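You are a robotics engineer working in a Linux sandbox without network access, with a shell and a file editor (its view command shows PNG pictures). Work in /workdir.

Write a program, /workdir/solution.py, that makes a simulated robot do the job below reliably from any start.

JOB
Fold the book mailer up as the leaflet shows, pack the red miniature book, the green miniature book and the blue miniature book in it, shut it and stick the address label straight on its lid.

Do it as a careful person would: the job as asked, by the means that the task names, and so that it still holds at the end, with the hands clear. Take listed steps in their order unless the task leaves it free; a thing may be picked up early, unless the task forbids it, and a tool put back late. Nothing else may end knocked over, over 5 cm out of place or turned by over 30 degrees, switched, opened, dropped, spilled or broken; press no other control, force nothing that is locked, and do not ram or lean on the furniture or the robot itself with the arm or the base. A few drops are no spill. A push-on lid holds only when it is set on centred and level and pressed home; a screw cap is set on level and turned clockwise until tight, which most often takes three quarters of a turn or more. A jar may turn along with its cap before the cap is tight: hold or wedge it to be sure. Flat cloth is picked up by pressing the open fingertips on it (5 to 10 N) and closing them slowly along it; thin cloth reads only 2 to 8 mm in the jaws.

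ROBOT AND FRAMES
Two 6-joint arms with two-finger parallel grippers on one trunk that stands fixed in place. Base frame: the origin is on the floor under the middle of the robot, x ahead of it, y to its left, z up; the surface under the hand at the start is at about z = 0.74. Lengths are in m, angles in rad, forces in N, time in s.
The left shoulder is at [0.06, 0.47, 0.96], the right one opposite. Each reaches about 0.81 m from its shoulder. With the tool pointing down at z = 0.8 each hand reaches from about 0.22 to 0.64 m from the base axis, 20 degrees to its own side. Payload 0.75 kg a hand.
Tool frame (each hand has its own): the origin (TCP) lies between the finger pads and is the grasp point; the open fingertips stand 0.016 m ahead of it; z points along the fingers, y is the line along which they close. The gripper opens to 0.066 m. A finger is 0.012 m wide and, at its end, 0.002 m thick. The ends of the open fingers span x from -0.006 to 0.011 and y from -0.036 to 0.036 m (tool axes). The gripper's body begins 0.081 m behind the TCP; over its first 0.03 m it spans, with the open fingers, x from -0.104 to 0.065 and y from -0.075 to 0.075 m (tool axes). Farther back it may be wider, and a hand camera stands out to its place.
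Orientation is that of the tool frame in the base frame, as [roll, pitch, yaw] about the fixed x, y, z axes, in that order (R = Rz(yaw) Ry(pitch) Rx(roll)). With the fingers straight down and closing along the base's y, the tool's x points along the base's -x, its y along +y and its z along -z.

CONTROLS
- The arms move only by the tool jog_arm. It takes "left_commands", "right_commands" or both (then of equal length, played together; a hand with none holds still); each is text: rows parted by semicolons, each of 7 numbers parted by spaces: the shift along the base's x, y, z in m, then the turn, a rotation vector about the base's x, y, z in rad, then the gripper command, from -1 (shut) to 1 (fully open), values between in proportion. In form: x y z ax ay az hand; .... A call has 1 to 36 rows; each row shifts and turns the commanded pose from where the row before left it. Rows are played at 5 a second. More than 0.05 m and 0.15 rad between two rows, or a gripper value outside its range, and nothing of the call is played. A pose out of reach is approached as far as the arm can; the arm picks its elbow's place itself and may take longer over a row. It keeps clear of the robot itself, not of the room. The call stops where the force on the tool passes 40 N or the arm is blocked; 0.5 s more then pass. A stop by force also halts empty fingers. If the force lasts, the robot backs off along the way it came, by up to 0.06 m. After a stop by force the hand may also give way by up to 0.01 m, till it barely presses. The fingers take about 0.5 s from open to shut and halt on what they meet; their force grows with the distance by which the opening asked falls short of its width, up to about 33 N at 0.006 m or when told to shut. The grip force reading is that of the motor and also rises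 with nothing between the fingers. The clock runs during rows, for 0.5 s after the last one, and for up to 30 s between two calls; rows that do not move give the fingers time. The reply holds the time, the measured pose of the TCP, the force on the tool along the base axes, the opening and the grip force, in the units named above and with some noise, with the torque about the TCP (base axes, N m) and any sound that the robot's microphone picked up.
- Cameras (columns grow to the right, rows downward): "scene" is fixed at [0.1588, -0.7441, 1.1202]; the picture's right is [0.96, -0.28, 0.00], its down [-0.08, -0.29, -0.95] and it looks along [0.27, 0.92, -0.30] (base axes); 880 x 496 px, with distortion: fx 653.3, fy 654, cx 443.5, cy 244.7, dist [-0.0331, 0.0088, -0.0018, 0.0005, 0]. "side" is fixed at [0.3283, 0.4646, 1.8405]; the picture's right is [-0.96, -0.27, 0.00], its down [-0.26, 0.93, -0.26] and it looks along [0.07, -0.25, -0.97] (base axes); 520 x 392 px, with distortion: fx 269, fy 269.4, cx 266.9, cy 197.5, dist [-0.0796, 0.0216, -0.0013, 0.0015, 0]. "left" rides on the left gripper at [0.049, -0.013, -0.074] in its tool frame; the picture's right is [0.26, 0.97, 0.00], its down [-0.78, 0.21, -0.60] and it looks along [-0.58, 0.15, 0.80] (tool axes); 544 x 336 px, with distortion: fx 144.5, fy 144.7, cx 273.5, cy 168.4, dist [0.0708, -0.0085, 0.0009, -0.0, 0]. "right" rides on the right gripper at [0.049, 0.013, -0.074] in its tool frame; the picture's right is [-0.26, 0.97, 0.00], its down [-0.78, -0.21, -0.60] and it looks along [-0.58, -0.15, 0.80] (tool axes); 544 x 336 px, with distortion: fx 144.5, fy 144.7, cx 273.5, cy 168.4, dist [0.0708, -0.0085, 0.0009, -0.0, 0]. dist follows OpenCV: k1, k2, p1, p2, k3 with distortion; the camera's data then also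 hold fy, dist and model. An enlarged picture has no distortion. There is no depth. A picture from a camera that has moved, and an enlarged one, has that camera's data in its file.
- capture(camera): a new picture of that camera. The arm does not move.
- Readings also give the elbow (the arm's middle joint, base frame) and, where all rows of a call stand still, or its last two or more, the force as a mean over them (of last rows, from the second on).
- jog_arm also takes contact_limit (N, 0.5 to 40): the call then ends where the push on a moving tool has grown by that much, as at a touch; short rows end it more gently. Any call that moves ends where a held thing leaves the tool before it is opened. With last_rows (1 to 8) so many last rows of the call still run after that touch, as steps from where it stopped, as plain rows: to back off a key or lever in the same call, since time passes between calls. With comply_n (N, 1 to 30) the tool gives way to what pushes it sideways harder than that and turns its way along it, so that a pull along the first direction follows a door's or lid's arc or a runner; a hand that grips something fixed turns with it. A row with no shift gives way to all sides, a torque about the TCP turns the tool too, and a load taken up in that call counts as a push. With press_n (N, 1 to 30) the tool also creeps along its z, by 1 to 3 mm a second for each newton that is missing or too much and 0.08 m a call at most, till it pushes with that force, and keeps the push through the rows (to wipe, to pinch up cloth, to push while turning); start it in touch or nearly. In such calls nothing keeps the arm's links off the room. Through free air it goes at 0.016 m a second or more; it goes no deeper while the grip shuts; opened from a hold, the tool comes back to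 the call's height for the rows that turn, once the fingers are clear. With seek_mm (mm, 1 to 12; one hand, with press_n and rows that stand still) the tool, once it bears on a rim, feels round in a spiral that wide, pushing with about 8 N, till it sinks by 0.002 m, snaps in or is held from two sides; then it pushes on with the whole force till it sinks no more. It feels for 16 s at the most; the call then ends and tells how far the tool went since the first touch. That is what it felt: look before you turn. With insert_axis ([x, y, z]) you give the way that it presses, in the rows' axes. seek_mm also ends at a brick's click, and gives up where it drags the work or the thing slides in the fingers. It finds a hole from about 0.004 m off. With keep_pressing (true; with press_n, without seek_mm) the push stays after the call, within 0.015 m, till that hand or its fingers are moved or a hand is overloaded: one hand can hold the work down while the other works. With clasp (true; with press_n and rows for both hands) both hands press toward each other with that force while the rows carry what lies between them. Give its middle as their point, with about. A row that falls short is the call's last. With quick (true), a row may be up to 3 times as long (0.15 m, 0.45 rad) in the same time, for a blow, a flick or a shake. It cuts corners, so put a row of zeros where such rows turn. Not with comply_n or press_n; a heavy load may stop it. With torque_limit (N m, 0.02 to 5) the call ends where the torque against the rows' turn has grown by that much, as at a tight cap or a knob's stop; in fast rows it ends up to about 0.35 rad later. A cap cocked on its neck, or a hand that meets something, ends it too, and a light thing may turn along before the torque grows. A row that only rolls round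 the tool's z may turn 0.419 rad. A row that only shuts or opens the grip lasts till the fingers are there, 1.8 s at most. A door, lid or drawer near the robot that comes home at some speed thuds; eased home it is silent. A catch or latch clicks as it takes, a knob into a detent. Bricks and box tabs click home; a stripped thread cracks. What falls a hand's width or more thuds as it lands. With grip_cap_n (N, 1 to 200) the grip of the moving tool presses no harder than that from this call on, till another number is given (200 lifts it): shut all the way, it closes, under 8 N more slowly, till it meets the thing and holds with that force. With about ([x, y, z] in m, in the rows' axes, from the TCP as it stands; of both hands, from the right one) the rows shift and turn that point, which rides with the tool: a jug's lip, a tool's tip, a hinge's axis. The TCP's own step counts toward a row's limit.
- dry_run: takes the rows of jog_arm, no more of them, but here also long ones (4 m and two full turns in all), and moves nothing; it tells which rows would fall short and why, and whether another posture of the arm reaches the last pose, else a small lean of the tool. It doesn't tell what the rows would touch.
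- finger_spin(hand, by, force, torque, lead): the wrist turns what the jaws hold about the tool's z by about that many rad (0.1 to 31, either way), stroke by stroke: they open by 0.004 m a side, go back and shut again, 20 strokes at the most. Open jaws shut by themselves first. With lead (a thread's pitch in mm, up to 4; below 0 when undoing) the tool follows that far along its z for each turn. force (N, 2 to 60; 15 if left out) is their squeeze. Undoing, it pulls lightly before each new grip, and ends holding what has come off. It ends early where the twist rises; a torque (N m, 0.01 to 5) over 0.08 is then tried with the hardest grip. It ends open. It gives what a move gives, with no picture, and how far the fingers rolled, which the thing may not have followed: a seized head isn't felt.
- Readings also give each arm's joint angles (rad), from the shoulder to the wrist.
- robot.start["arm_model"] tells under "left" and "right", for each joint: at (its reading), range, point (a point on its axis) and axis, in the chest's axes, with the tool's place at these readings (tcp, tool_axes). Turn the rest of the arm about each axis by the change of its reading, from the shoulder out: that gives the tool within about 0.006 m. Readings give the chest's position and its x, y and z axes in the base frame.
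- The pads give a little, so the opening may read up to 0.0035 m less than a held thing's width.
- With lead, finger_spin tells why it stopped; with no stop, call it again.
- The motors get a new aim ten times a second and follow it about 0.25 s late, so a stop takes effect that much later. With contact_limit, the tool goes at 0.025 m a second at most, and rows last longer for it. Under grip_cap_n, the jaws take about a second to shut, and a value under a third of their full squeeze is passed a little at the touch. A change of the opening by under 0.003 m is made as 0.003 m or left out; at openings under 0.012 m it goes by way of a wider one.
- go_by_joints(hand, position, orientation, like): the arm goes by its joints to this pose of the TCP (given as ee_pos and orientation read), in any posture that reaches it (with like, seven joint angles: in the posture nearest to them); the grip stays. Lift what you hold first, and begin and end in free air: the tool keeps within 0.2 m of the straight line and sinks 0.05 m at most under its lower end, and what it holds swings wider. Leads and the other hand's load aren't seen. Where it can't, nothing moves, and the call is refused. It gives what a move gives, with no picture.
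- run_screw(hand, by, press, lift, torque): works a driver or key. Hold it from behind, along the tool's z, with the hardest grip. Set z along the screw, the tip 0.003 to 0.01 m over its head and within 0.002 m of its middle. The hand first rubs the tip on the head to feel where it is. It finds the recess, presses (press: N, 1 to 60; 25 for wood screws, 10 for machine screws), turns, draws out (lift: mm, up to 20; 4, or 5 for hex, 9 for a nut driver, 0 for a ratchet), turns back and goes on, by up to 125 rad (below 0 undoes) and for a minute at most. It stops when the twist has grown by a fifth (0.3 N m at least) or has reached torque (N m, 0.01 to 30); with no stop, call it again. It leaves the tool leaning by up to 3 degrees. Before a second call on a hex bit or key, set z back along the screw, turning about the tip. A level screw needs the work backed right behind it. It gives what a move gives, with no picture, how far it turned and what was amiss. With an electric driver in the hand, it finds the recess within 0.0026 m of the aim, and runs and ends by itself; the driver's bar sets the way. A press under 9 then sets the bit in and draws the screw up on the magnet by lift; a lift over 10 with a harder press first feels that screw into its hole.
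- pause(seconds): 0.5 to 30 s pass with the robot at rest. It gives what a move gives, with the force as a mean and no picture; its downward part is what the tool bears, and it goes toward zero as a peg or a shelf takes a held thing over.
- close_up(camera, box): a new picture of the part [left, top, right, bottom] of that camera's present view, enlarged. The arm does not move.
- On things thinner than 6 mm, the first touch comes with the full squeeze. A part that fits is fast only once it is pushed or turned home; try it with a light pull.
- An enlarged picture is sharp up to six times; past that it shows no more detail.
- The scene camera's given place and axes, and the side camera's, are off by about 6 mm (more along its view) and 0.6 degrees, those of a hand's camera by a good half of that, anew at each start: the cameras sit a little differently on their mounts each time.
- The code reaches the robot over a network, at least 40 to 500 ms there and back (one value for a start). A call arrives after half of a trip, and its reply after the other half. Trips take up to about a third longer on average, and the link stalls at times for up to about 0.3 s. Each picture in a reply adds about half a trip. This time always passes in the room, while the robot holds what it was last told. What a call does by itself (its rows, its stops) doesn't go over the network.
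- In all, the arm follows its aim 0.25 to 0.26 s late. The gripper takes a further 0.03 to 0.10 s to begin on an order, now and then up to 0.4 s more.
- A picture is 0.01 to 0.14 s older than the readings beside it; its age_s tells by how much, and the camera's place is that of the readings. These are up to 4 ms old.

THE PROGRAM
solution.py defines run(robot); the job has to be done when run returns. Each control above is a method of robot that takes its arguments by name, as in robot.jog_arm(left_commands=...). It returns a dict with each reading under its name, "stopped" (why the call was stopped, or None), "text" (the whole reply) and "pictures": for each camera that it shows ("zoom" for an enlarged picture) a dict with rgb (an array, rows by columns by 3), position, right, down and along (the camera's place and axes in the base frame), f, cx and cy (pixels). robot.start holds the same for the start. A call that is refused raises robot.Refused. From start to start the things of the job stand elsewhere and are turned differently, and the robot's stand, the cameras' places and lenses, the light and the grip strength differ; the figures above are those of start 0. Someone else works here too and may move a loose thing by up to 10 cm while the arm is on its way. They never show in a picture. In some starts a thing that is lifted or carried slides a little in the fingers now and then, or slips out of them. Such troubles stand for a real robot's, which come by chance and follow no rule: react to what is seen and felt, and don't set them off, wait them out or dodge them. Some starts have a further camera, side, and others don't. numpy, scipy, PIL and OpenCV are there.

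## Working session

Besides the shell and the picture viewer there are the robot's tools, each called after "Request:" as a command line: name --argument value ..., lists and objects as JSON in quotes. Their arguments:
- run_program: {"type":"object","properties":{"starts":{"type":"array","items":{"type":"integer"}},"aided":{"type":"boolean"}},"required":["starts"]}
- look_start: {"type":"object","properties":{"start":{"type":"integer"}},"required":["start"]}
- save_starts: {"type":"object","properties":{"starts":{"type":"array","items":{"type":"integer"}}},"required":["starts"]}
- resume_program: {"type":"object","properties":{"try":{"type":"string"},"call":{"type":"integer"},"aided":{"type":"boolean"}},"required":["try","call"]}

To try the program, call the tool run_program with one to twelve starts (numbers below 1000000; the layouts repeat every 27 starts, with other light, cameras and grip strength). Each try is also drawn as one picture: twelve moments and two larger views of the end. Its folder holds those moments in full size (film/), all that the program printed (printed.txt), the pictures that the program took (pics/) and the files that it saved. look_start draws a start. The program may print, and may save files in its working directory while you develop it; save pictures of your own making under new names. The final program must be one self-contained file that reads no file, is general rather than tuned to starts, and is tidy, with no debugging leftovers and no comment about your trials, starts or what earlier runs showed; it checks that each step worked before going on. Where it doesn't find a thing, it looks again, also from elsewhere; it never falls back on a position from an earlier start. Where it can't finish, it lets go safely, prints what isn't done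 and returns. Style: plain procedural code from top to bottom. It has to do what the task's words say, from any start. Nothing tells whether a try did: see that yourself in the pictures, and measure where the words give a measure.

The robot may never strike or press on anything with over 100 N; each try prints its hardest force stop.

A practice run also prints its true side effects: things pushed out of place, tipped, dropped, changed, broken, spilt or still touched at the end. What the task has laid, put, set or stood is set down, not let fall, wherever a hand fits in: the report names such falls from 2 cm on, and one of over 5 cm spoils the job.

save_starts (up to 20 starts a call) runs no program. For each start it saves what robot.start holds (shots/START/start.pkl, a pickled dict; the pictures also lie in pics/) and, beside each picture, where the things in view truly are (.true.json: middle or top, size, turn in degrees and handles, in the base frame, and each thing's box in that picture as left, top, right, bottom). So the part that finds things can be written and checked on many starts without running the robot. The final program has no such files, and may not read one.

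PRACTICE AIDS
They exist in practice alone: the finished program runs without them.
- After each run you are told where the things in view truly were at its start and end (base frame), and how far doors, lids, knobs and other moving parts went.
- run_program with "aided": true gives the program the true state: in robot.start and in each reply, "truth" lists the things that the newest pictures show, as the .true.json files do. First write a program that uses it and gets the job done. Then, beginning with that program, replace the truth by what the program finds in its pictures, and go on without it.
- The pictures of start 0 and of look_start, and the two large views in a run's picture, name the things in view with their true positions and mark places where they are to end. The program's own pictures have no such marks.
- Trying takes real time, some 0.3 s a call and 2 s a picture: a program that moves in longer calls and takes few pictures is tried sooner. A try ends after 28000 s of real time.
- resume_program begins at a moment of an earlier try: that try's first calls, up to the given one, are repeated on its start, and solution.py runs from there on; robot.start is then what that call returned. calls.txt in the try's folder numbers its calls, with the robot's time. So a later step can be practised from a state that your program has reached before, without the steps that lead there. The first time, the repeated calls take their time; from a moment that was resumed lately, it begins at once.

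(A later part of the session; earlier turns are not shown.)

```bash
cd /workdir && cat dev/l_pack.py dev/m_shut.py
```

```text
# ---------------------------------------------------------------- packing the books

PACKING_LEAN = 18
SLOTS = {'red': 59, 'green': -59, 'blue': 0}
BOOK_VIEWS = [(0.36, 0.44, 8), (0.48, 0.46, 20), (0.30, 0.56, 0), (0.42, 0.28, 20)]


def comfortable(hand, p, R):
    """Whether a tool pose lies well within the arm's reach, clear of the mailer, the table's left end and the robot itself."""
    middles, wrist = p + HAND_BALLS[:, :3] @ R.T, p - 0.2 * R[:, 2] - S['model'][hand]['point'][1]
    gaps = np.min([to_thing(middles, ROBOT_STAND), to_card(middles), TABLE_END + 0.03 - middles[:, 1]], 0) - HAND_BALLS[:, 3]
    if gaps.min() < 11 * MM or np.linalg.norm(wrist) > 0.585 or np.linalg.norm(wrist + 0.09 * UP) < 0.155:
        return False
    try:
        q = posture(hand, p, R)
    except Trouble:
        return False
    return q[4] > 0.2 and abs(q[5]) < 2.98


def lies_inside(place):
    return to_thing(np.r_[place[:2], TABLE], dict(place=S['box'], size=np.array([0.17, 0.07, 0.01]))) < 0


def across_mailer(place):
    """A place's u and v on the mailer, in mm."""
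    return (place - S['box'])[:2] @ about_z(S['box'][2])[:2, :2] / MM


def book_top(place):
    """The height of a book's top, by what it lies on."""
    if lies_inside(place):
        return TABLE + 2 * HALF + BOOK[2] * MM
    on_board = 'board' not in S['things'] or to_thing(np.r_[place[:2], TABLE], S['things']['board']) < 0
    return TABLE + BOARD_HEIGHT * on_board + BOOK[2] * MM


def note_book(colour, place):
    S['things'][colour] = dict(place=place, size=np.r_[BOOK[:2] * MM, book_top(place) - TABLE])


def see_book(pics, colour, middle, reach):
    """Look for a book in pictures and note where it lies; False if it is not seen."""
    place = middle
    for within in (reach, 0.02):
        place = find_rectangle(pics, colour, BOOK[:2], level(book_top(place)), place[:2], within)
        if place is None:
            return False
    note_book(colour, place)
    return True


def find_books(wanted):
    """Look over the table, from several places if need be, till the wanted books are found."""
    pics = []
    for hand, (x, y, lean) in [('left', view) for view in BOOK_VIEWS] + [('right', (0.36, -0.1, 15)), ('left', (0.3, 0.12, 0))]:
        if hand == 'right' or y < 0.2:
            park(OTHER[hand])
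        go({hand: (np.array([x, y, 1.0]), pointing(0, lean), OPEN)})
        pics.append(look(hand))
        if len(pics) > 1:
            wanted = [colour for colour in wanted if not see_book(pics, colour, np.array([0.48, 0.25]), np.array([0.32, 0.5]))]
        if not wanted:
            return
    raise Trouble('the %s book was not found' % wanted[0])


def note_board():
    """The board that the books lie on in a row."""
    middles = np.array([S['things'][colour]['place'][:2] for colour in COLOURS])
    along = np.linalg.svd(middles - middles.mean(0))[2][0]
    S['things']['board'] = dict(place=np.r_[middles.mean(0), np.arctan2(along[1], along[0])], size=np.array([0.32, 0.12, BOARD_HEIGHT]))


def book_grip(top, yaw):
    """A hand and its tool's axes across a book, as near as the arm allows to those that it is packed with."""
    ways = [(abs(lean - PACKING_LEAN) + 1.2 * abs(skew) + 2 * abs(tilt), end, lean, skew, tilt) for end in (90, -90)
            for lean in (18, 24, 12, 6, 0) for skew in (0, 5, -5, 10, -10) for tilt in (0, 5, -5)]
    for hand in HANDS:
        for _, end, lean, skew, tilt in sorted(ways):
            azimuth = np.degrees(yaw) + end + skew
            R = turn(about_z(np.radians(azimuth))[:, 0] * np.radians(tilt)) @ pointing(azimuth, lean, 180)
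            if all(comfortable(hand, top + height * MM * UP - R @ TIP, R) for height in (-10, 60)):
                return hand, R
    raise Trouble('a book is out of reach')


def take_book(colour, depth):
    """Pick a book up across its width, with the fingertips so many mm below its top; returns the hand."""
    def at(height, gap=OPEN):
        return top + height * MM * UP - R @ TIP, R, gap, FREE

    seen_by = None
    for _ in range(6):
        place = S['things'][colour]['place']
        top = np.r_[place[:2], book_top(place)]
        hand, R = book_grip(top, place[2])
        if hand == seen_by and np.linalg.norm(aimed(hand)[0] - at(60)[0]) + 0.05 * np.linalg.norm(turn_of(R @ aimed(hand)[1].T)) < 20 * MM:
            break
        park(*[other for other in HANDS if other != hand])
        go({hand: at(60)})
        seen_by = hand if see_book([look(hand)], colour, place, 0.13) else find_books([colour])
    else:
        raise Trouble('the %s book cannot be made out' % colour)
    del S['things'][colour]
    move(hand, at(8), speed=0.1)
    settle([hand])
    move(hand, at(-depth), speed=0.04)
    settle([hand], tries=1)
    limit_grip(hand, 22)
    S['held'][hand] = at(-depth, 0)
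    move(hand, *[at(-depth, 0)] * 5, at(15, 0), speed=0.05)
    move(hand, at(45, 0), speed=0.15)
    S['load'][hand] = np.array([[*(R.T @ (about_z(place[2]) @ [x, y, depth - 8]) + TIP / MM), 13] for x in (-17, 17) for y in (-29, 0, 29)]) * MM
    check_book(hand)
    return hand


def check_book(hand):
    print('   grip %.1f' % jaws(hand))  # DEV
    if not 45 < jaws(hand) < 59:
        del S['held'][hand]
        raise Trouble('the book is not in the hand')


def in_mailer(hand, u, height, gap, force=0, v=0):
    """A pose in the open mailer; u counts to the right for either hand."""
    return pose(hand, (u * SIDE[hand], v, height), pointing(90, PACKING_LEAN, 180), gap, push=(0, 0, -force))


def pack_stances(hand):
    return [(hand, in_mailer(hand, u, height, 54)) for u in (-32, 32) for height in (10, 100)] + [
        (hand, in_mailer(hand, u, 100, 66, v=-22)) for u in (-20, 20)]


def lay_book(hand, u, height, gap):
    """Lower the held book into the mailer till the fingertips are at a height, and let go of it."""
    for _ in range(3):
        go({hand: in_mailer(hand, u, 100, 0)})
        check_book(hand)
        if locate(untouched=True) < 10 * MM:
            break
    move(hand, in_mailer(hand, u, 100, 0), in_mailer(hand, u, height + 20, 0), speed=0.08)
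    settle([hand])
    move(hand, in_mailer(hand, u, height, 0), speed=0.04)
    del S['held'][hand]
    S['load'][hand] = NO_LOAD
    move(hand, *[in_mailer(hand, u, height, gap)] * 4, in_mailer(hand, u, 32, gap), speed=0.06)
    limit_grip(hand, FULL_GRIP)


def push_book(hand, start, end, v):
    """Push a book along the mailer's floor with the shut fingers."""
    def behind(u, height, spare=0):
        return in_mailer(hand, side * (u - BOOK[0] / 2 - 6 - spare), height, 0, v=np.clip(v + 8 - side, 0, 13))

    side, start, end = np.sign(end), start * np.sign(end), abs(end)
    move(hand, behind(start, 85, 10), behind(start, 32, 10), behind(start, 10, 10), speed=0.08)
    settle([hand], tries=1)
    follow(hand, lambda u: behind(u, 10), start - 8, end, speed=0.03)
    move(hand, behind(end, 12, 6), behind(end, 30, 10), speed=0.08)


def draw_book(hand, u, by, v):
    """Draw a book back from the side wall with the fingertips pressed on it."""
    def on_book(drawn, height=20, force=5):
        return in_mailer(hand, np.sign(u) * (abs(u) - 16 - drawn), height, 0, force, np.clip(v, -5, 10))

    move(hand, on_book(0, 85, 0), on_book(0, 26, 0), speed=0.08)
    settle([hand], tries=1)
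    move(hand, on_book(0, force=0), on_book(0), speed=0.03)
    follow(hand, on_book, 0, by + 1, speed=0.02)
    unload(hand)


def look_in(hand, colour, u):
    """Look down into the mailer for a book near u: its u and v in mm, and how far it reaches to either side."""
    move(hand, in_mailer(hand, u / 3, 85, S['grip'][hand] / MM), in_mailer(hand, u / 3, 100, 66, v=-22), speed=0.15)
    locate(untouched=True)
    o, B = box_frame()
    pics, top = [look(hand)], level(book_top(S['box']))
    place = find_rectangle(pics, colour, BOOK[:2], top, (o + u * MM * B[:, 0])[:2], 0.04, S['box'][2] + np.radians(np.arange(-24, 25, 4)))
    if place is None:
        place = find_rectangle(pics, colour, BOOK[:2], top, o[:2], 0.08, ANY_TURN)
    if place is None or not lies_inside(place):
        raise Trouble('the %s book is not in the mailer' % colour)
    u, v = across_mailer(place)
    skew = place[2] - S['box'][2]
    print('   book', colour, np.round([u, v, (np.degrees(skew) + 90) % 180 - 90], 1), true_books())  # DEV
    return u, v, np.abs([np.cos(skew), np.sin(skew)]) @ BOOK[:2] / 2


def seat_book(hand, colour, u):
    """Bring a book to its end of the floor; returns the u of its inner edge."""
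    side, aim = np.sign(SLOTS[colour]), abs(SLOTS[colour])
    for attempt in range(4):
        u, v, half = look_in(hand, colour, u)
        short = min(abs(SLOTS[colour]), 89 - half) - side * u
        if attempt == 3 or half > 38 or short < 2.5:
            return u - side * half
        aim += 0.8 * short * (short < 14)
        push_book(hand, u, side * aim, v)
        u = SLOTS[colour]


def tuck_book(hand, colour):
    """Draw an end book up to the middle one, out of the way of the lid's wing."""
    u = SLOTS[colour]
    for _ in range(3):
        u, v, half = look_in(hand, colour, u)
        if abs(u) + half < 85:
            return
        draw_book(hand, u, abs(u) + half - 83, v)


def pack_book(colour):
    """Lay a book on the mailer's floor: the first two are pushed to the ends, the last goes between them."""
    slot = SLOTS[colour]
    if colour not in S['things']:
        find_books([colour])
    hand, inside = 'left', lies_inside(S['things'][colour]['place'])
    if inside:
        u = across_mailer(S['things'].pop(colour)['place'])[0]
    else:
        u = np.sign(slot) * 28 if slot else np.clip(np.mean(list(S['packed'].values())), -6, 6)
    bring(pack_stances, [hand])
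    park(OTHER[hand])
    if hand in S['pinch']:
        let_go(hand)
    if inside:
        go({hand: in_mailer(hand, 0, 100, 66)})
    else:
        hand = take_book(colour, 10 if slot else 7)
        lay_book(hand, u, *((8, 61) if slot else (22, 59)))
    if slot:
        S['packed'][colour] = seat_book(hand, colour, u)
    else:
        S['packed'][colour] = look_in(hand, colour, u)[0]
        for neighbour in COLOURS[:2]:
            tuck_book(hand, neighbour)


# ---------------------------------------------------------------- shutting the mailer


def on_top(name, lid, tuck, u, beyond, off=0.0):
    """A point (u, v, height) on the outside of the lid or the tuck, so many mm beyond the crease between them."""
    R, t = panel_frames({'back': 90, 'lid': lid, 'tuck': tuck})[name]
    return R @ [u, 214.3 + beyond, -2 - off] + t / MM + 1.5 * UP


def wing_path(hand):
    return flap_path(hand, 1, on_top('lid', fold('lid'), 0, 0, -50)[1], 92, 114, 54, fold(hand + ' wing'))


def wing_stances(hand):
    return pinch_stances(OTHER[hand]) + path_stances(hand, wing_path(hand))


def fold_wing(hand):
    """Fold a wing of the lid right over, so that it stays in."""
    bring(wing_stances, [hand])
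    steady_front(OTHER[hand])
    pinch_flap(hand, lambda: wing_path(hand))
    expect({hand + ' wing': 102})
    park(hand, OTHER[hand])
    locate(hand + ' wing', 'lid')


def round_wing(hand, d, gap):
    return pose(hand, on_top('lid', fold('lid'), 0, 92, -42, -d), pointing(100, 42, 180), gap)


def set_wing(hand):
    """Take the wing loosely between the fingers, so that it stands square to the lid."""
    go({hand: round_wing(hand, 85, 44)}, True)
    confirm()
    move(hand, round_wing(hand, 85, 44), round_wing(hand, 40, 44), speed=0.06)
    settle([hand])
    move(hand, *[round_wing(hand, 40, gap) for gap in (20, 5, 5, 5, 5, 20, 30, 30)], round_wing(hand, 85, 30), speed=0.08)
    expect({hand + ' wing': 90})


def on_wall(hand, height, force=0, u=98.5):
    return pose(hand, (u, -5, height), pointing(180, 43, 90), push=(0, 0, -force))


def press_wall(hand):
    """Hold the mailer down by the top of a side wall, clear of the lid."""
    go({hand: on_wall(hand, 95)}, True)
    confirm()
    for u in (98.5, 96, 101):
        move(hand, on_wall(hand, 85, u=u), on_wall(hand, 70, u=u), speed=0.06)
        settle([hand])
        press(hand, on_wall(hand, 66, 3, u), on_wall(hand, 66, 12, u), speed=0.04)
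        print('   on wall', tip(hand))  # DEV
        if tip(hand)[2] > 61:
            return
        let_go(hand, 0, 30)
    raise Trouble('the finger slips off the side wall')


def round_tuck(hand, lid, tuck, gap=0, d=27):
    r = turn([np.radians(lid + tuck), 0, 0])
    along = r @ pointing(180, np.interp(lid + tuck, [0, 40], [16, 5]))[:, 2]
    return pose(hand, on_top('tuck', lid, tuck, 25, d, -2), facing(along, r @ (0, -1, 0)), gap)


def crease_tuck(hand):
    """Take the tuck between the fingers from above and turn it over toward the robot."""
    go({hand: round_tuck(hand, fold('lid'), fold('tuck'), 36, 80)}, True)
    confirm()
    lid, tuck = fold('lid'), fold('tuck')
    move(hand, round_tuck(hand, lid, tuck, 36, 80), *[round_tuck(hand, lid, tuck, gap) for gap in (36, 15, 0, 0, 0)], speed=0.08)
    if jaws(hand) < 1.2:
        raise Trouble('the tuck is not between the fingers')
    move(hand, *[round_tuck(hand, lid + f * (-12 - lid), tuck + f * (106 - tuck)) for f in np.linspace(0.1, 1, 10)], speed=0.08)
    print('   tuck turned %.1f' % jaws(hand))  # DEV
    S['swept'].add('tuck')
    expect({'lid': 0, 'tuck': TUCK_REST})
    move(hand, *[round_tuck(hand, *x) for x in [(-8, 90), (-4, 70), (0, 53, 8), (0, 53, 30), (0, 53, 30), (0, 53, 30, 80)]], speed=0.08)
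    park(hand)
    if locate('lid') > 10 * MM:
        raise Trouble('the mailer has slid away')


def tipped(lean):
    """Tool axes that close from front to back, with the fingers leaning so many degrees toward the lid's hinge."""
    return facing(turn([np.radians(lean), 0, 0]) @ pointing(180, 14 - 0.4 * lean)[:, 2], (0, -1, 0))


def over_lid(hand, lid, gap, back, lean=0.0, force=0, off=0):
    """The pose with the far finger on the lid, so far back from the tuck's crease."""
    return pose(hand, on_top('lid', lid, 0, 20, -back, off), tipped(lean), gap, -1, (0, 0, -force))


def lid_pinched(hand, lid, tuck=123):
    """The pose that pinches lid and tuck together at their crease, so that the tuck points in behind the front wall."""
    lean = np.interp(lid, [20, 62], [0, 26])
    slope = np.radians(lid - lean)
    corner = np.radians(180 - tuck) - slope
    d = np.interp(lid, [10, 54, 70], [30, 27, 21])
    back = d * np.cos(corner) / np.cos(slope)
    return over_lid(hand, lid, back * np.sin(slope) + d * np.sin(corner) + 3, back, lean)


def over_tuck(hand, tuck):
    """The pose with the near finger on the tuck and the far one well behind the lid."""
    point, axes = on_top('tuck', fold('lid'), tuck, 20, 32), tipped(0)
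    return pose(hand, point, axes, (point - on_top('lid', fold('lid'), 0, 20, -25)) @ axes[:, 1] + 13, 1)


def lid_shut():
    return fold('lid') >= (84 if S['pressed']['lid'] < 2 else 79)


def press_lid(hand):
    """Press the lid's front edge down; that counts only where the finger gets down to the rim."""
    move(hand, over_lid(hand, 78, 66, 30, 6, 2), over_lid(hand, 90, 66, 28, 6, 3), speed=0.04)
    press(hand, *[over_lid(hand, 90, 66, 28, 6, 14)] * 2)
    print('   lid pressed', tip(hand, -1))  # DEV
    S['pressed']['lid'] += int(tip(hand, -1)[2] < 66)
    expect({'lid': 90, 'tuck': 90})


def shut_lid(hand):
    """Fold the tuck down, lead it in behind the front wall and press the lid home."""
    go({hand: drawn_back(over_tuck(hand, 25), 15)}, True)
    confirm('lid')
    move(hand, drawn_back(over_tuck(hand, 25), 15), *[over_tuck(hand, tuck) for tuck in range(25, 120, 15)], speed=0.04)
    corner = lid_pinched(hand, 10 + 0.5 * fold('lid'))
    move(hand, *[corner] * 2, speed=0.03)
    ahead = creep(hand, [corner] * 3)
    print('   corner', tip(hand) - tip_of(hand, corner), ahead / MM)  # DEV
    if lag(hand, corner) @ corner[1][:, 2] > 7 * MM:
        raise Trouble('the fingers do not get round the tuck')
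    ahead = creep(hand, [lid_pinched(hand, lid) for lid in (20, 30, 38, 45, 50, 55, 60, 66, 72)], ahead)
    print('   led in', tip(hand) - tip_of(hand, lid_pinched(hand, 72)), ahead / MM)  # DEV
    opening = [over_lid(hand, *x) for x in [(73, 37, 33, 21, 2), (75, 44, 33, 13, 2), (76, 44, 33, 12, 2), (77, 54, 32, 8, 2)]]
    press(hand, *[(p + ahead * part, *rest) for (p, *rest), part in zip(opening, (0.8, 0.5, 0.3, 0))], spin=0.25)
    press_lid(hand)


def lid_stances(hand):
    holder = OTHER[hand]
    return label_stances('right') + [(each, round_wing(each, d, 44)) for each in HANDS for d in (40, 85)] + [
        (holder, on_wall(holder, 66)), (holder, on_wall(holder, 95))] + [
        (hand, round_tuck(hand, *x)) for x in [(0, 0, 36, 80), (-6, 53), (-12, 106), (0, 53, 30, 80)]] + [(hand, target) for target in (
            drawn_back(over_tuck(hand, 25), 15), lid_pinched(hand, 50), lid_pinched(hand, 75), over_lid(hand, 90, 66, 28, 6))]


def close_lid():
    """Square the wings, fold the tuck and shut the lid, while one hand holds the mailer down."""
    hand = bring(lid_stances, HANDS)
    holder = OTHER[hand]
    park(*HANDS)
    set_wing(holder)
    press_wall(holder)
    if 'tuck' not in S['swept']:
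        crease_tuck(hand)
    set_wing(hand)
    S['pressed']['lid'] = 0
    shut_lid(hand)
    let_go(holder, 0, 50)
    unload(hand, rise=50)
    park(*HANDS)
    locate('lid')


def under_tuck(hand, lid, u=74):
    return pose(hand, on_top('tuck', lid, fold('tuck'), u, 20, -8) - 9 * UP, UNDER, 66, LOWER)


def open_stances(hand):
    return [(OTHER[hand], on_wall(OTHER[hand], height)) for height in (66, 95)] + [
        (hand, under_tuck(hand, *x)) for x in [(fold('lid') + 4, 115), (fold('lid'),), (-25,), (35, 115)]]


def open_lid():
    """Lift a half-shut lid by its tuck and bend it back, so that it stands up again."""
    hand = bring(open_stances, HANDS)
    park(*HANDS)
    press_wall(OTHER[hand])
    go({hand: under_tuck(hand, fold('lid') + 4, 115)}, True)
    confirm()
    lid = fold('lid') + 4
    move(hand, under_tuck(hand, lid, 115), *[under_tuck(hand, angle) for angle in np.linspace(lid, -25, 10)], speed=0.06)
    move(hand, *[under_tuck(hand, angle) for angle in (-10, 5, 20, 30)], under_tuck(hand, 30, 115), speed=0.06)
    expect({'lid': 0})
    let_go(OTHER[hand], 0, 50)
    park(*HANDS)
    locate('lid')


def home_stances(hand):
    return [(hand, over_lid(hand, lid, 66, 30, 6)) for lid in (55, 90)]


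def press_home():
    """Press a nearly shut lid once more."""
    hand = bring(home_stances, HANDS)
    park(*HANDS)
    go({hand: over_lid(hand, 55, 66, 30, 6)})
    confirm()
    press_lid(hand)
    unload(hand, rise=50)
    park(*HANDS)
    locate('lid')
```

Request:
run_program --starts '[63,70,74,75,78,79,80,81,82,83,84,85]' --aided true

```text
start 63: the program ran to its end; ended at 1356 s after 817 calls; force stops 0; side effects: none; picture: runs/109_start63/film.png
truly, at the start (base frame, m): book mailer middle [0.35, 0.075, 0.741], turned -123.0 degrees; miniature book middle [0.506, 0.328, 0.76], turned -40.0 degrees; book mailer inside top [0.353, 0.073, 0.743], turned -123.0 degrees; miniature book middle [0.571, 0.415, 0.76], turned -37.0 degrees; miniature book middle [0.636, 0.501, 0.76], turned -34.0 degrees; address label middle [0.396, -0.253, 0.815], turned -104.0 degrees; book mailer left inner wall middle [0.46, 0.247, 0.741], turned to -0.0 degrees (shut 90.0, open 0.0); book mailer left front ear middle [0.347, 0.222, 0.741], turned to -0.0 degrees (shut 90.0, open 0.0); book mailer right outer wall middle [0.278, -0.039, 0.741], turned to -0.0 degrees (shut 90.0, open 0.0); book mailer left wall top middle [0.441, 0.219, 0.741], turned to -0.0 degrees (shut 90.0, open 0.0); book mailer right wall top middle [0.259, -0.068, 0.741], turned to -0.0 degrees (shut 90.0, open 0.0); book mailer right back ear middle [0.353, -0.072, 0.741], turned to 0.0 degrees (shut 90.0, open 0.0); book mailer right front ear middle [0.215, 0.016, 0.741], turned to -0.0 degrees (shut 90.0, open 0.0); book mailer right inner wall middle [0.241, -0.097, 0.741], turned to -0.0 degrees (shut 90.0, open 0.0); book mailer left outer wall middle [0.423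, 0.189, 0.741], turned to -0.0 degrees (shut 90.0, open 0.0); book board middle [0.571, 0.415, 0.746], turned -37.0 degrees
truly, at the end (base frame, m): book mailer middle [0.374, 0.089, 0.741], turned -89.0 degrees; miniature book middle [0.382, 0.03, 0.751], turned 89.0 degrees; book mailer inside top [0.378, 0.089, 0.743], turned -89.0 degrees; miniature book middle [0.381, 0.142, 0.751], turned 86.0 degrees; miniature book middle [0.383, 0.085, 0.751], turned -90.0 degrees; address label middle [0.371, 0.081, 0.804], turned -90.0 degrees; book mailer left wall top middle [0.372, 0.189, 0.805], turned to 84.9 degrees (shut 90.0, open 0.0); book mailer right wall top middle [0.376, -0.011, 0.804], turned to 94.3 degrees (shut 90.0, open 0.0); book mailer left outer wall middle [0.372, 0.192, 0.773], turned to 89.6 degrees (shut 90.0, open 0.0); book mailer left lid wing middle [0.374, 0.181, 0.779], turned to 89.1 degrees (shut 90.0, open 0.0); book mailer left inner wall middle [0.373, 0.185, 0.774], turned to 94.4 degrees (shut 90.0, open 0.0); book mailer left back ear middle [0.401, 0.189, 0.771], turned to 89.5 degrees (shut 90.0, open 0.0); book mailer right outer wall middle [0.376, -0.015, 0.773], turned to 89.6 degrees (shut 90.0, open 0.0); book mailer right lid wing middle [0.377, -0.004, 0.779], turned to 89.0 degrees (shut 90.0, open 0.0); book mailer right front ear middle [0.347, -0.012, 0.772], turned to 89.5 degrees (shut 90.0, open 0.0); book mailer right inner wall middle [0.376, -0.008, 0.773], turned to 85.1 degrees (shut 90.0, open 0.0)
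truly, parts that move: book mailer left inner wall turns from 90 (shut) to 0 (open) degrees: -0 at the start, -0.1 to 116.9 on the way, 94.4 at the end; book mailer left front ear turns from 90 (shut) to 0 (open) degrees: -0 at the start, -76.4 to 172 on the way, 89.4 at the end; book mailer right outer wall turns from 90 (shut) to 0 (open) degrees: -0 at the start, -0 to 90.5 on the way, 89.6 at the end; book mailer left wall top turns from 90 (shut) to 0 (open) degrees: -0 at the start, -0 to 85.2 on the way, 84.9 at the end; book mailer right wall top turns from 90 (shut) to 0 (open) degrees: -0 at the start, -0.4 to 99 on the way, 94.3 at the end; book mailer right back ear turns from 90 (shut) to 0 (open) degrees: 0 at the start, -28.5 to 172 on the way, 89.5 at the end; book mailer right front ear turns from 90 (shut) to 0 (open) degrees: -0 at the start, -76.4 to 172 on the way, 89.5 at the end; book mailer right inner wall turns from 90 (shut) to 0 (open) degrees: -0 at the start, -0 to 111.3 on the way, 85.1 at the end
DONE

start 70: the program ran to its end; ended at 1039 s after 648 calls; force stops 0; side effects: none; picture: runs/109_start70/film.png
truly, at the start (base frame, m): book mailer middle [0.322, -0.029, 0.741], turned -100.0 degrees; miniature book middle [0.626, 0.434, 0.76], turned 101.0 degrees; book mailer inside top [0.326, -0.03, 0.743], turned -100.0 degrees; miniature book middle [0.521, 0.408, 0.76], turned 104.0 degrees; miniature book middle [0.416, 0.382, 0.76], turned 107.0 degrees; address label middle [0.321, -0.351, 0.815], turned -95.0 degrees; book mailer front wall middle [0.241, -0.014, 0.741], turned to 0.0 degrees (shut 90.0, open 0.0); book mailer right front ear middle [0.22, -0.135, 0.741], turned to -0.0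 degrees (shut 90.0, open 0.0); book mailer right outer wall middle [0.298, -0.162, 0.741], turned to -0.0 degrees (shut 90.0, open 0.0); book mailer back wall middle [0.404, -0.044, 0.741], turned to -0.0 degrees (shut 90.0, open 0.0); book mailer right wall top middle [0.291, -0.196, 0.741], turned to -0.0 degrees (shut 90.0, open 0.0); book mailer right back ear middle [0.38, -0.164, 0.741], turned to 0.0 degrees (shut 90.0, open 0.0); book mailer left front ear middle [0.264, 0.106, 0.741], turned to -0.0 degrees (shut 90.0, open 0.0); book mailer right inner wall middle [0.285, -0.23, 0.741], turned to -0.0 degrees (shut 90.0, open 0.0); book mailer left outer wall middle [0.346, 0.104, 0.741], turned to -0.0 degrees (shut 90.0, open 0.0); book mailer left back ear middle [0.424, 0.077, 0.741], turned to 0.0 degrees (shut 90.0, open 0.0)
truly, at the end (base frame, m): book mailer middle [0.392, 0.067, 0.741], turned -90.0 degrees; miniature book middle [0.395, 0.01, 0.751], turned 90.0 degrees; book mailer inside top [0.396, 0.067, 0.743], turned -90.0 degrees; miniature book middle [0.394, 0.121, 0.751], turned 94.0 degrees; miniature book middle [0.393, 0.064, 0.751], turned -90.0 degrees; address label middle [0.39, 0.061, 0.804], turned -90.0 degrees; book mailer right wall top middle [0.392, -0.033, 0.804], turned to 94.7 degrees (shut 90.0, open 0.0); book mailer left wall top middle [0.392, 0.167, 0.805], turned to 86.1 degrees (shut 90.0, open 0.0); book mailer right outer wall middle [0.392, -0.036, 0.773], turned to 89.6 degrees (shut 90.0, open 0.0); book mailer right front ear middle [0.363, -0.033, 0.772], turned to 89.5 degrees (shut 90.0, open 0.0); book mailer right lid wing middle [0.394, -0.025, 0.779], turned to 89.0 degrees (shut 90.0, open 0.0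); book mailer right inner wall middle [0.392, -0.029, 0.773], turned to 84.6 degrees (shut 90.0, open 0.0); book mailer left outer wall middle [0.392, 0.171, 0.773], turned to 89.6 degrees (shut 90.0, open 0.0); book mailer left lid wing middle [0.394, 0.16, 0.779], turned to 89.1 degrees (shut 90.0, open 0.0); book mailer left inner wall middle [0.392, 0.164, 0.774], turned to 93.3 degrees (shut 90.0, open 0.0); book mailer right back ear middle [0.421, -0.033, 0.771], turned to 89.5 degrees (shut 90.0, open 0.0)
truly, parts that move: book mailer front wall turns from 90 (shut) to 0 (open) degrees: 0 at the start, 0 to 160.5 on the way, 89.2 at the end; book mailer right front ear turns from 90 (shut) to 0 (open) degrees: -0 at the start, -75.8 to 172 on the way, 89.5 at the end; book mailer right outer wall turns from 90 (shut) to 0 (open) degrees: -0 at the start, -0.3 to 90.5 on the way, 89.6 at the end; book mailer back wall turns from 90 (shut) to 0 (open) degrees: -0 at the start, -0 to 91.5 on the way, 91.2 at the end; book mailer right wall top turns from 90 (shut) to 0 (open) degrees: -0 at the start, -0 to 98.7 on the way, 94.7 at the end; book mailer right back ear turns from 90 (shut) to 0 (open) degrees: 0 at the start, -60 to 172 on the way, 89.5 at the end; book mailer left front ear turns from 90 (shut) to 0 (open) degrees: -0 at the start, -75.8 to 172 on the way, 89.4 at the end; book mailer right inner wall turns from 90 (shut) to 0 (open) degrees: -0 at the start, -0.1 to 110.2 on the way, 84.6 at the end
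DONE

start 74: the program ran to its end; ended at 1125 s after 679 calls; force stops 0; side effects: none; picture: runs/109_start74/film.png
truly, at the start (base frame, m): book mailer middle [0.332, 0.13, 0.741], turned -74.0 degrees; miniature book middle [0.571, 0.553, 0.76], turned 176.0 degrees; book mailer inside top [0.336, 0.131, 0.743], turned -74.0 degrees; miniature book middle [0.569, 0.445, 0.76], turned 179.0 degrees; miniature book middle [0.567, 0.337, 0.76], turned -178.0 degrees; address label middle [0.344, -0.285, 0.815], turned -122.0 degrees; book mailer right front ear middle [0.288, -0.01, 0.741], turned to -0.0 degrees (shut 90.0, open 0.0); book mailer right outer wall middle [0.369, 0.0, 0.741], turned to -0.0 degrees (shut 90.0, open 0.0); book mailer right wall top middle [0.379, -0.033, 0.741], turned to -0.0 degrees (shut 90.0, open 0.0); book mailer front wall middle [0.252, 0.107, 0.741], turned to 0.0 degrees (shut 90.0, open 0.0); book mailer right inner wall middle [0.388, -0.066, 0.741], turned to -0.0 degrees (shut 90.0, open 0.0); book mailer right back ear middle [0.444, 0.035, 0.741], turned to 0.0 degrees (shut 90.0, open 0.0); book mailer back wall middle [0.412, 0.153, 0.741], turned to -0.0 degrees (shut 90.0, open 0.0); book mailer left back ear middle [0.376, 0.27, 0.741], turned to 0.0 degrees (shut 90.0, open 0.0); book mailer left inner wall middle [0.276, 0.326, 0.741], turned to -0.0 degrees (shut 90.0, open 0.0); book mailer left lid wing middle [0.458, 0.286, 0.741], turned to 0.0 degrees (shut 90.0, open 0.0)
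truly, at the end (base frame, m): book mailer middle [0.382, 0.096, 0.741], turned -87.0 degrees; miniature book middle [0.386, 0.037, 0.751], turned 90.0 degrees; miniature book middle [0.385, 0.147, 0.751], turned 90.0 degrees; miniature book middle [0.383, 0.091, 0.751], turned 90.0 degrees; address label middle [0.38, 0.086, 0.804], turned -90.0 degrees; book mailer right wall top middle [0.386, -0.004, 0.804], turned to 94.7 degrees (shut 90.0, open 0.0); book mailer left wall top middle [0.377, 0.196, 0.804], turned to 94.5 degrees (shut 90.0, open 0.0); book mailer right outer wall middle [0.386, -0.007, 0.773], turned to 89.6 degrees (shut 90.0, open 0.0); book mailer right lid wing middle [0.387, 0.004, 0.779], turned to 89.0 degrees (shut 90.0, open 0.0); book mailer right front ear middle [0.357, -0.005, 0.772], turned to 89.4 degrees (shut 90.0, open 0.0); book mailer right inner wall middle [0.386, 0.0, 0.773], turned to 84.6 degrees (shut 90.0, open 0.0); book mailer left outer wall middle [0.377, 0.199, 0.773], turned to 89.6 degrees (shut 90.0, open 0.0); book mailer left lid wing middle [0.379, 0.188, 0.779], turned to 89.8 degrees (shut 90.0, open 0.0); book mailer left front ear middle [0.348, 0.195, 0.772], turned to 89.4 degrees (shut 90.0, open 0.0); book mailer right back ear middle [0.414, -0.003, 0.771], turned to 89.5 degrees (shut 90.0, open 0.0); book mailer left inner wall middle [0.377, 0.192, 0.773], turned to 84.9 degrees (shut 90.0, open 0.0)
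truly, parts that move: book mailer right front ear turns from 90 (shut) to 0 (open) degrees: -0 at the start, -75 to 172 on the way, 89.4 at the end; book mailer right outer wall turns from 90 (shut) to 0 (open) degrees: -0 at the start, -0 to 90.5 on the way, 89.6 at the end; book mailer right wall top turns from 90 (shut) to 0 (open) degrees: -0 at the start, -0 to 99 on the way, 94.7 at the end; book mailer front wall turns from 90 (shut) to 0 (open) degrees: 0 at the start, 0 to 160.3 on the way, 89.2 at the end; book mailer right inner wall turns from 90 (shut) to 0 (open) degrees: -0 at the start, -0 to 113.9 on the way, 84.6 at the end; book mailer right back ear turns from 90 (shut) to 0 (open) degrees: 0 at the start, -54.5 to 172 on the way, 89.5 at the end; book mailer back wall turns from 90 (shut) to 0 (open) degrees: -0 at the start, -0 to 91.2 on the way, 91.2 at the end; book mailer left back ear turns from 90 (shut) to 0 (open) degrees: 0 at the start, -54.5 to 172 on the way, 89.5 at the end
DONE

start 75: the program ran to its end; ended at 1334 s after 665 calls; force stops 0; side effects: none; picture: runs/109_start75/film.png
truly, at the start (base frame, m): book mailer middle [0.383, 0.097, 0.741], turned -60.0 degrees; miniature book middle [0.587, 0.496, 0.76], turned 125.0 degrees; book mailer inside top [0.386, 0.099, 0.743], turned -60.0 degrees; miniature book middle [0.501, 0.431, 0.76], turned 128.0 degrees; miniature book middle [0.416, 0.365, 0.76], turned 131.0 degrees; address label middle [0.379, -0.344, 0.815], turned -55.0 degrees; book mailer right front ear middle [0.374, -0.05, 0.741], turned to -0.0 degrees (shut 90.0, open 0.0); book mailer front wall middle [0.311, 0.056, 0.741], turned to 0.0 degrees (shut 90.0, open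 0.0); book mailer right outer wall middle [0.45, -0.02, 0.741], turned to -0.0 degrees (shut 90.0, open 0.0); book mailer right wall top middle [0.468, -0.05, 0.741], turned to -0.0 degrees (shut 90.0, open 0.0); book board middle [0.501, 0.431, 0.746], turned 128.0 degrees; book mailer right inner wall middle [0.485, -0.079, 0.741], turned to -0.0 degrees (shut 90.0, open 0.0); book mailer left lid wing middle [0.467, 0.279, 0.741], turned to 0.0 degrees (shut 90.0, open 0.0); book mailer left back ear middle [0.392, 0.244, 0.741], turned to 0.0 degrees (shut 90.0, open 0.0); book mailer right back ear middle [0.515, 0.032, 0.741], turned to 0.0 degrees (shut 90.0, open 0.0); book mailer back wall middle [0.455, 0.139, 0.741], turned to -0.0 degrees (shut 90.0, open 0.0)
truly, at the end (base frame, m): book mailer middle [0.361, 0.094, 0.741], turned -92.0 degrees; miniature book middle [0.362, 0.037, 0.751], turned 88.0 degrees; book mailer inside top [0.365, 0.094, 0.743], turned -92.0 degrees; miniature book middle [0.371, 0.145, 0.751], turned -92.0 degrees; miniature book middle [0.364, 0.091, 0.751], turned -92.0 degrees; address label middle [0.357, 0.087, 0.804], turned -92.0 degrees; book mailer right wall top middle [0.359, -0.006, 0.804], turned to 94.4 degrees (shut 90.0, open 0.0); book mailer left wall top middle [0.364, 0.194, 0.804], turned to 94.0 degrees (shut 90.0, open 0.0); book mailer right outer wall middle [0.358, -0.01, 0.773], turned to 89.6 degrees (shut 90.0, open 0.0); book mailer right lid wing middle [0.36, 0.002, 0.779], turned to 89.1 degrees (shut 90.0, open 0.0); book mailer right front ear middle [0.329, -0.005, 0.772], turned to 89.6 degrees (shut 90.0, open 0.0); book mailer left outer wall middle [0.364, 0.197, 0.773], turned to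 89.6 degrees (shut 90.0, open 0.0); book mailer left lid wing middle [0.365, 0.186, 0.779], turned to 89.0 degrees (shut 90.0, open 0.0); book mailer right inner wall middle [0.359, -0.002, 0.773], turned to 84.9 degrees (shut 90.0, open 0.0); book mailer left front ear middle [0.335, 0.195, 0.772], turned to 89.4 degrees (shut 90.0, open 0.0); book mailer left inner wall middle [0.364, 0.19, 0.773], turned to 85.3 degrees (shut 90.0, open 0.0)
truly, parts that move: book mailer right front ear turns from 90 (shut) to 0 (open) degrees: -0 at the start, -76.5 to 172 on the way, 89.6 at the end; book mailer front wall turns from 90 (shut) to 0 (open) degrees: 0 at the start, 0 to 160.7 on the way, 89.2 at the end; book mailer right outer wall turns from 90 (shut) to 0 (open) degrees: -0 at the start, -0 to 90.5 on the way, 89.6 at the end; book mailer right wall top turns from 90 (shut) to 0 (open) degrees: -0 at the start, -0 to 98.9 on the way, 94.4 at the end; book mailer right inner wall turns from 90 (shut) to 0 (open) degrees: -0 at the start, -0.1 to 110.6 on the way, 84.9 at the end; book mailer left lid wing turns from 90 (shut) to 0 (open) degrees: 0 at the start, -15.5 to 172 on the way, 89 at the end; book mailer left back ear turns from 90 (shut) to 0 (open) degrees: 0 at the start, -46.8 to 172 on the way, 89.5 at the end; book mailer right back ear turns from 90 (shut) to 0 (open) degrees: 0 at the start, -46.8 to 172 on the way, 89.9 at the end
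DONE

start 78: the program ran to its end; ended at 1086 s after 688 calls; force stops 0; side effects: none; picture: runs/109_start78/film.png
truly, at the start (base frame, m): book mailer middle [0.313, 0.04, 0.741], turned -83.0 degrees; miniature book middle [0.442, 0.308, 0.76], turned -1.0 degrees; book mailer inside top [0.317, 0.04, 0.743], turned -83.0 degrees; miniature book middle [0.439, 0.416, 0.76], turned 2.0 degrees; miniature book middle [0.436, 0.524, 0.76], turned 5.0 degrees; address label middle [0.351, -0.313, 0.815], turned -109.0 degrees; book board middle [0.439, 0.416, 0.746], turned 2.0 degrees; book mailer left inner wall middle [0.287, 0.242, 0.741], turned to -0.0 degrees (shut 90.0, open 0.0); book mailer left back ear middle [0.378, 0.172, 0.741], turned to 0.0 degrees (shut 90.0, open 0.0); book mailer left wall top middle [0.291, 0.208, 0.741], turned to -0.0 degrees (shut 90.0, open 0.0); book mailer left lid wing middle [0.461, 0.175, 0.741], turned to 0.0 degrees (shut 90.0, open 0.0); book mailer front wall middle [0.231, 0.03, 0.741], turned to 0.0 degrees (shut 90.0, open 0.0); book mailer right front ear middle [0.247, -0.092, 0.741], turned to -0.0 degrees (shut 90.0, open 0.0); book mailer right outer wall middle [0.33, -0.094, 0.741], turned to -0.0 degrees (shut 90.0, open 0.0); book mailer left outer wall middle [0.296, 0.174, 0.741], turned to -0.0 degrees (shut 90.0, open 0.0); book mailer right wall top middle [0.334, -0.129, 0.741], turned to -0.0 degrees (shut 90.0, open 0.0)
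truly, at the end (base frame, m): book mailer middle [0.386, 0.09, 0.741], turned -89.0 degrees; miniature book middle [0.386, 0.034, 0.751], turned 91.0 degrees; book mailer inside top [0.39, 0.09, 0.743], turned -89.0 degrees; miniature book middle [0.387, 0.144, 0.751], turned -93.0 degrees; miniature book middle [0.384, 0.088, 0.751], turned -89.0 degrees; address label middle [0.383, 0.083, 0.804], turned -89.0 degrees; book mailer right wall top middle [0.387, -0.01, 0.804], turned to 94.3 degrees (shut 90.0, open 0.0); book mailer left wall top middle [0.384, 0.19, 0.805], turned to 81.2 degrees (shut 90.0, open 0.0); book mailer right outer wall middle [0.387, -0.013, 0.773], turned to 89.6 degrees (shut 90.0, open 0.0); book mailer right front ear middle [0.357, -0.01, 0.772], turned to 89.8 degrees (shut 90.0, open 0.0); book mailer right lid wing middle [0.388, -0.002, 0.779], turned to 90.3 degrees (shut 90.0, open 0.0); book mailer right inner wall middle [0.387, -0.006, 0.773], turned to 85.0 degrees (shut 90.0, open 0.0); book mailer left outer wall middle [0.384, 0.194, 0.773], turned to 89.6 degrees (shut 90.0, open 0.0); book mailer left lid wing middle [0.386, 0.183, 0.779], turned to 89.1 degrees (shut 90.0, open 0.0); book mailer left front ear middle [0.355, 0.19, 0.772], turned to 89.5 degrees (shut 90.0, open 0.0); book mailer left inner wall middle [0.384, 0.187, 0.775], turned to 98.0 degrees (shut 90.0, open 0.0)
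truly, parts that move: book mailer left inner wall turns from 90 (shut) to 0 (open) degrees: -0 at the start, -0 to 117.6 on the way, 98 at the end; book mailer left back ear turns from 90 (shut) to 0 (open) degrees: 0 at the start, -39.8 to 172 on the way, 89.5 at the end; book mailer left wall top turns from 90 (shut) to 0 (open) degrees: -0 at the start, -0.4 to 84.4 on the way, 81.2 at the end; book mailer left lid wing turns from 90 (shut) to 0 (open) degrees: 0 at the start, -15.5 to 172 on the way, 89.1 at the end; book mailer front wall turns from 90 (shut) to 0 (open) degrees: 0 at the start, 0 to 160.9 on the way, 89.2 at the end; book mailer right front ear turns from 90 (shut) to 0 (open) degrees: -0 at the start, -77.1 to 172 on the way, 89.8 at the end; book mailer right outer wall turns from 90 (shut) to 0 (open) degrees: -0 at the start, -0 to 90.5 on the way, 89.6 at the end; book mailer left outer wall turns from 90 (shut) to 0 (open) degrees: -0 at the start, -0 to 90.7 on the way, 89.6 at the end
DONE

start 79: the program ran to its end; ended at 1072 s after 629 calls; force stops 0; side effects: none; picture: runs/109_start79/film.png
truly, at the start (base frame, m): book mailer middle [0.283, 0.057, 0.741], turned -111.0 degrees; miniature book middle [0.376, 0.473, 0.76], turned -98.0 degrees; book mailer inside top [0.287, 0.055, 0.743], turned -111.0 degrees; miniature book middle [0.484, 0.463, 0.76], turned -95.0 degrees; miniature book middle [0.591, 0.453, 0.76], turned -92.0 degrees; address label middle [0.312, -0.28, 0.815], turned -116.0 degrees; book mailer back wall middle [0.36, 0.027, 0.741], turned to -0.0 degrees (shut 90.0, open 0.0); book mailer right outer wall middle [0.234, -0.069, 0.741], turned to -0.0 degrees (shut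 90.0, open 0.0); book mailer right back ear middle [0.314, -0.087, 0.741], turned to 0.0 degrees (shut 90.0, open 0.0); book mailer front wall middle [0.206, 0.087, 0.741], turned to 0.0 degrees (shut 90.0, open 0.0); book mailer right wall top middle [0.221, -0.101, 0.741], turned to -0.0 degrees (shut 90.0, open 0.0); book mailer right front ear middle [0.162, -0.028, 0.741], turned to -0.0 degrees (shut 90.0, open 0.0); book mailer lid middle [0.436, -0.003, 0.741], turned to -0.0 degrees (shut 90.0, open 0.0); book mailer right inner wall middle [0.209, -0.133, 0.741], turned to -0.0 degrees (shut 90.0, open 0.0); book mailer right lid wing middle [0.394, -0.11, 0.741], turned to 0.0 degrees (shut 90.0, open 0.0); book mailer left back ear middle [0.403, 0.141, 0.741], turned to 0.0 degrees (shut 90.0, open 0.0)
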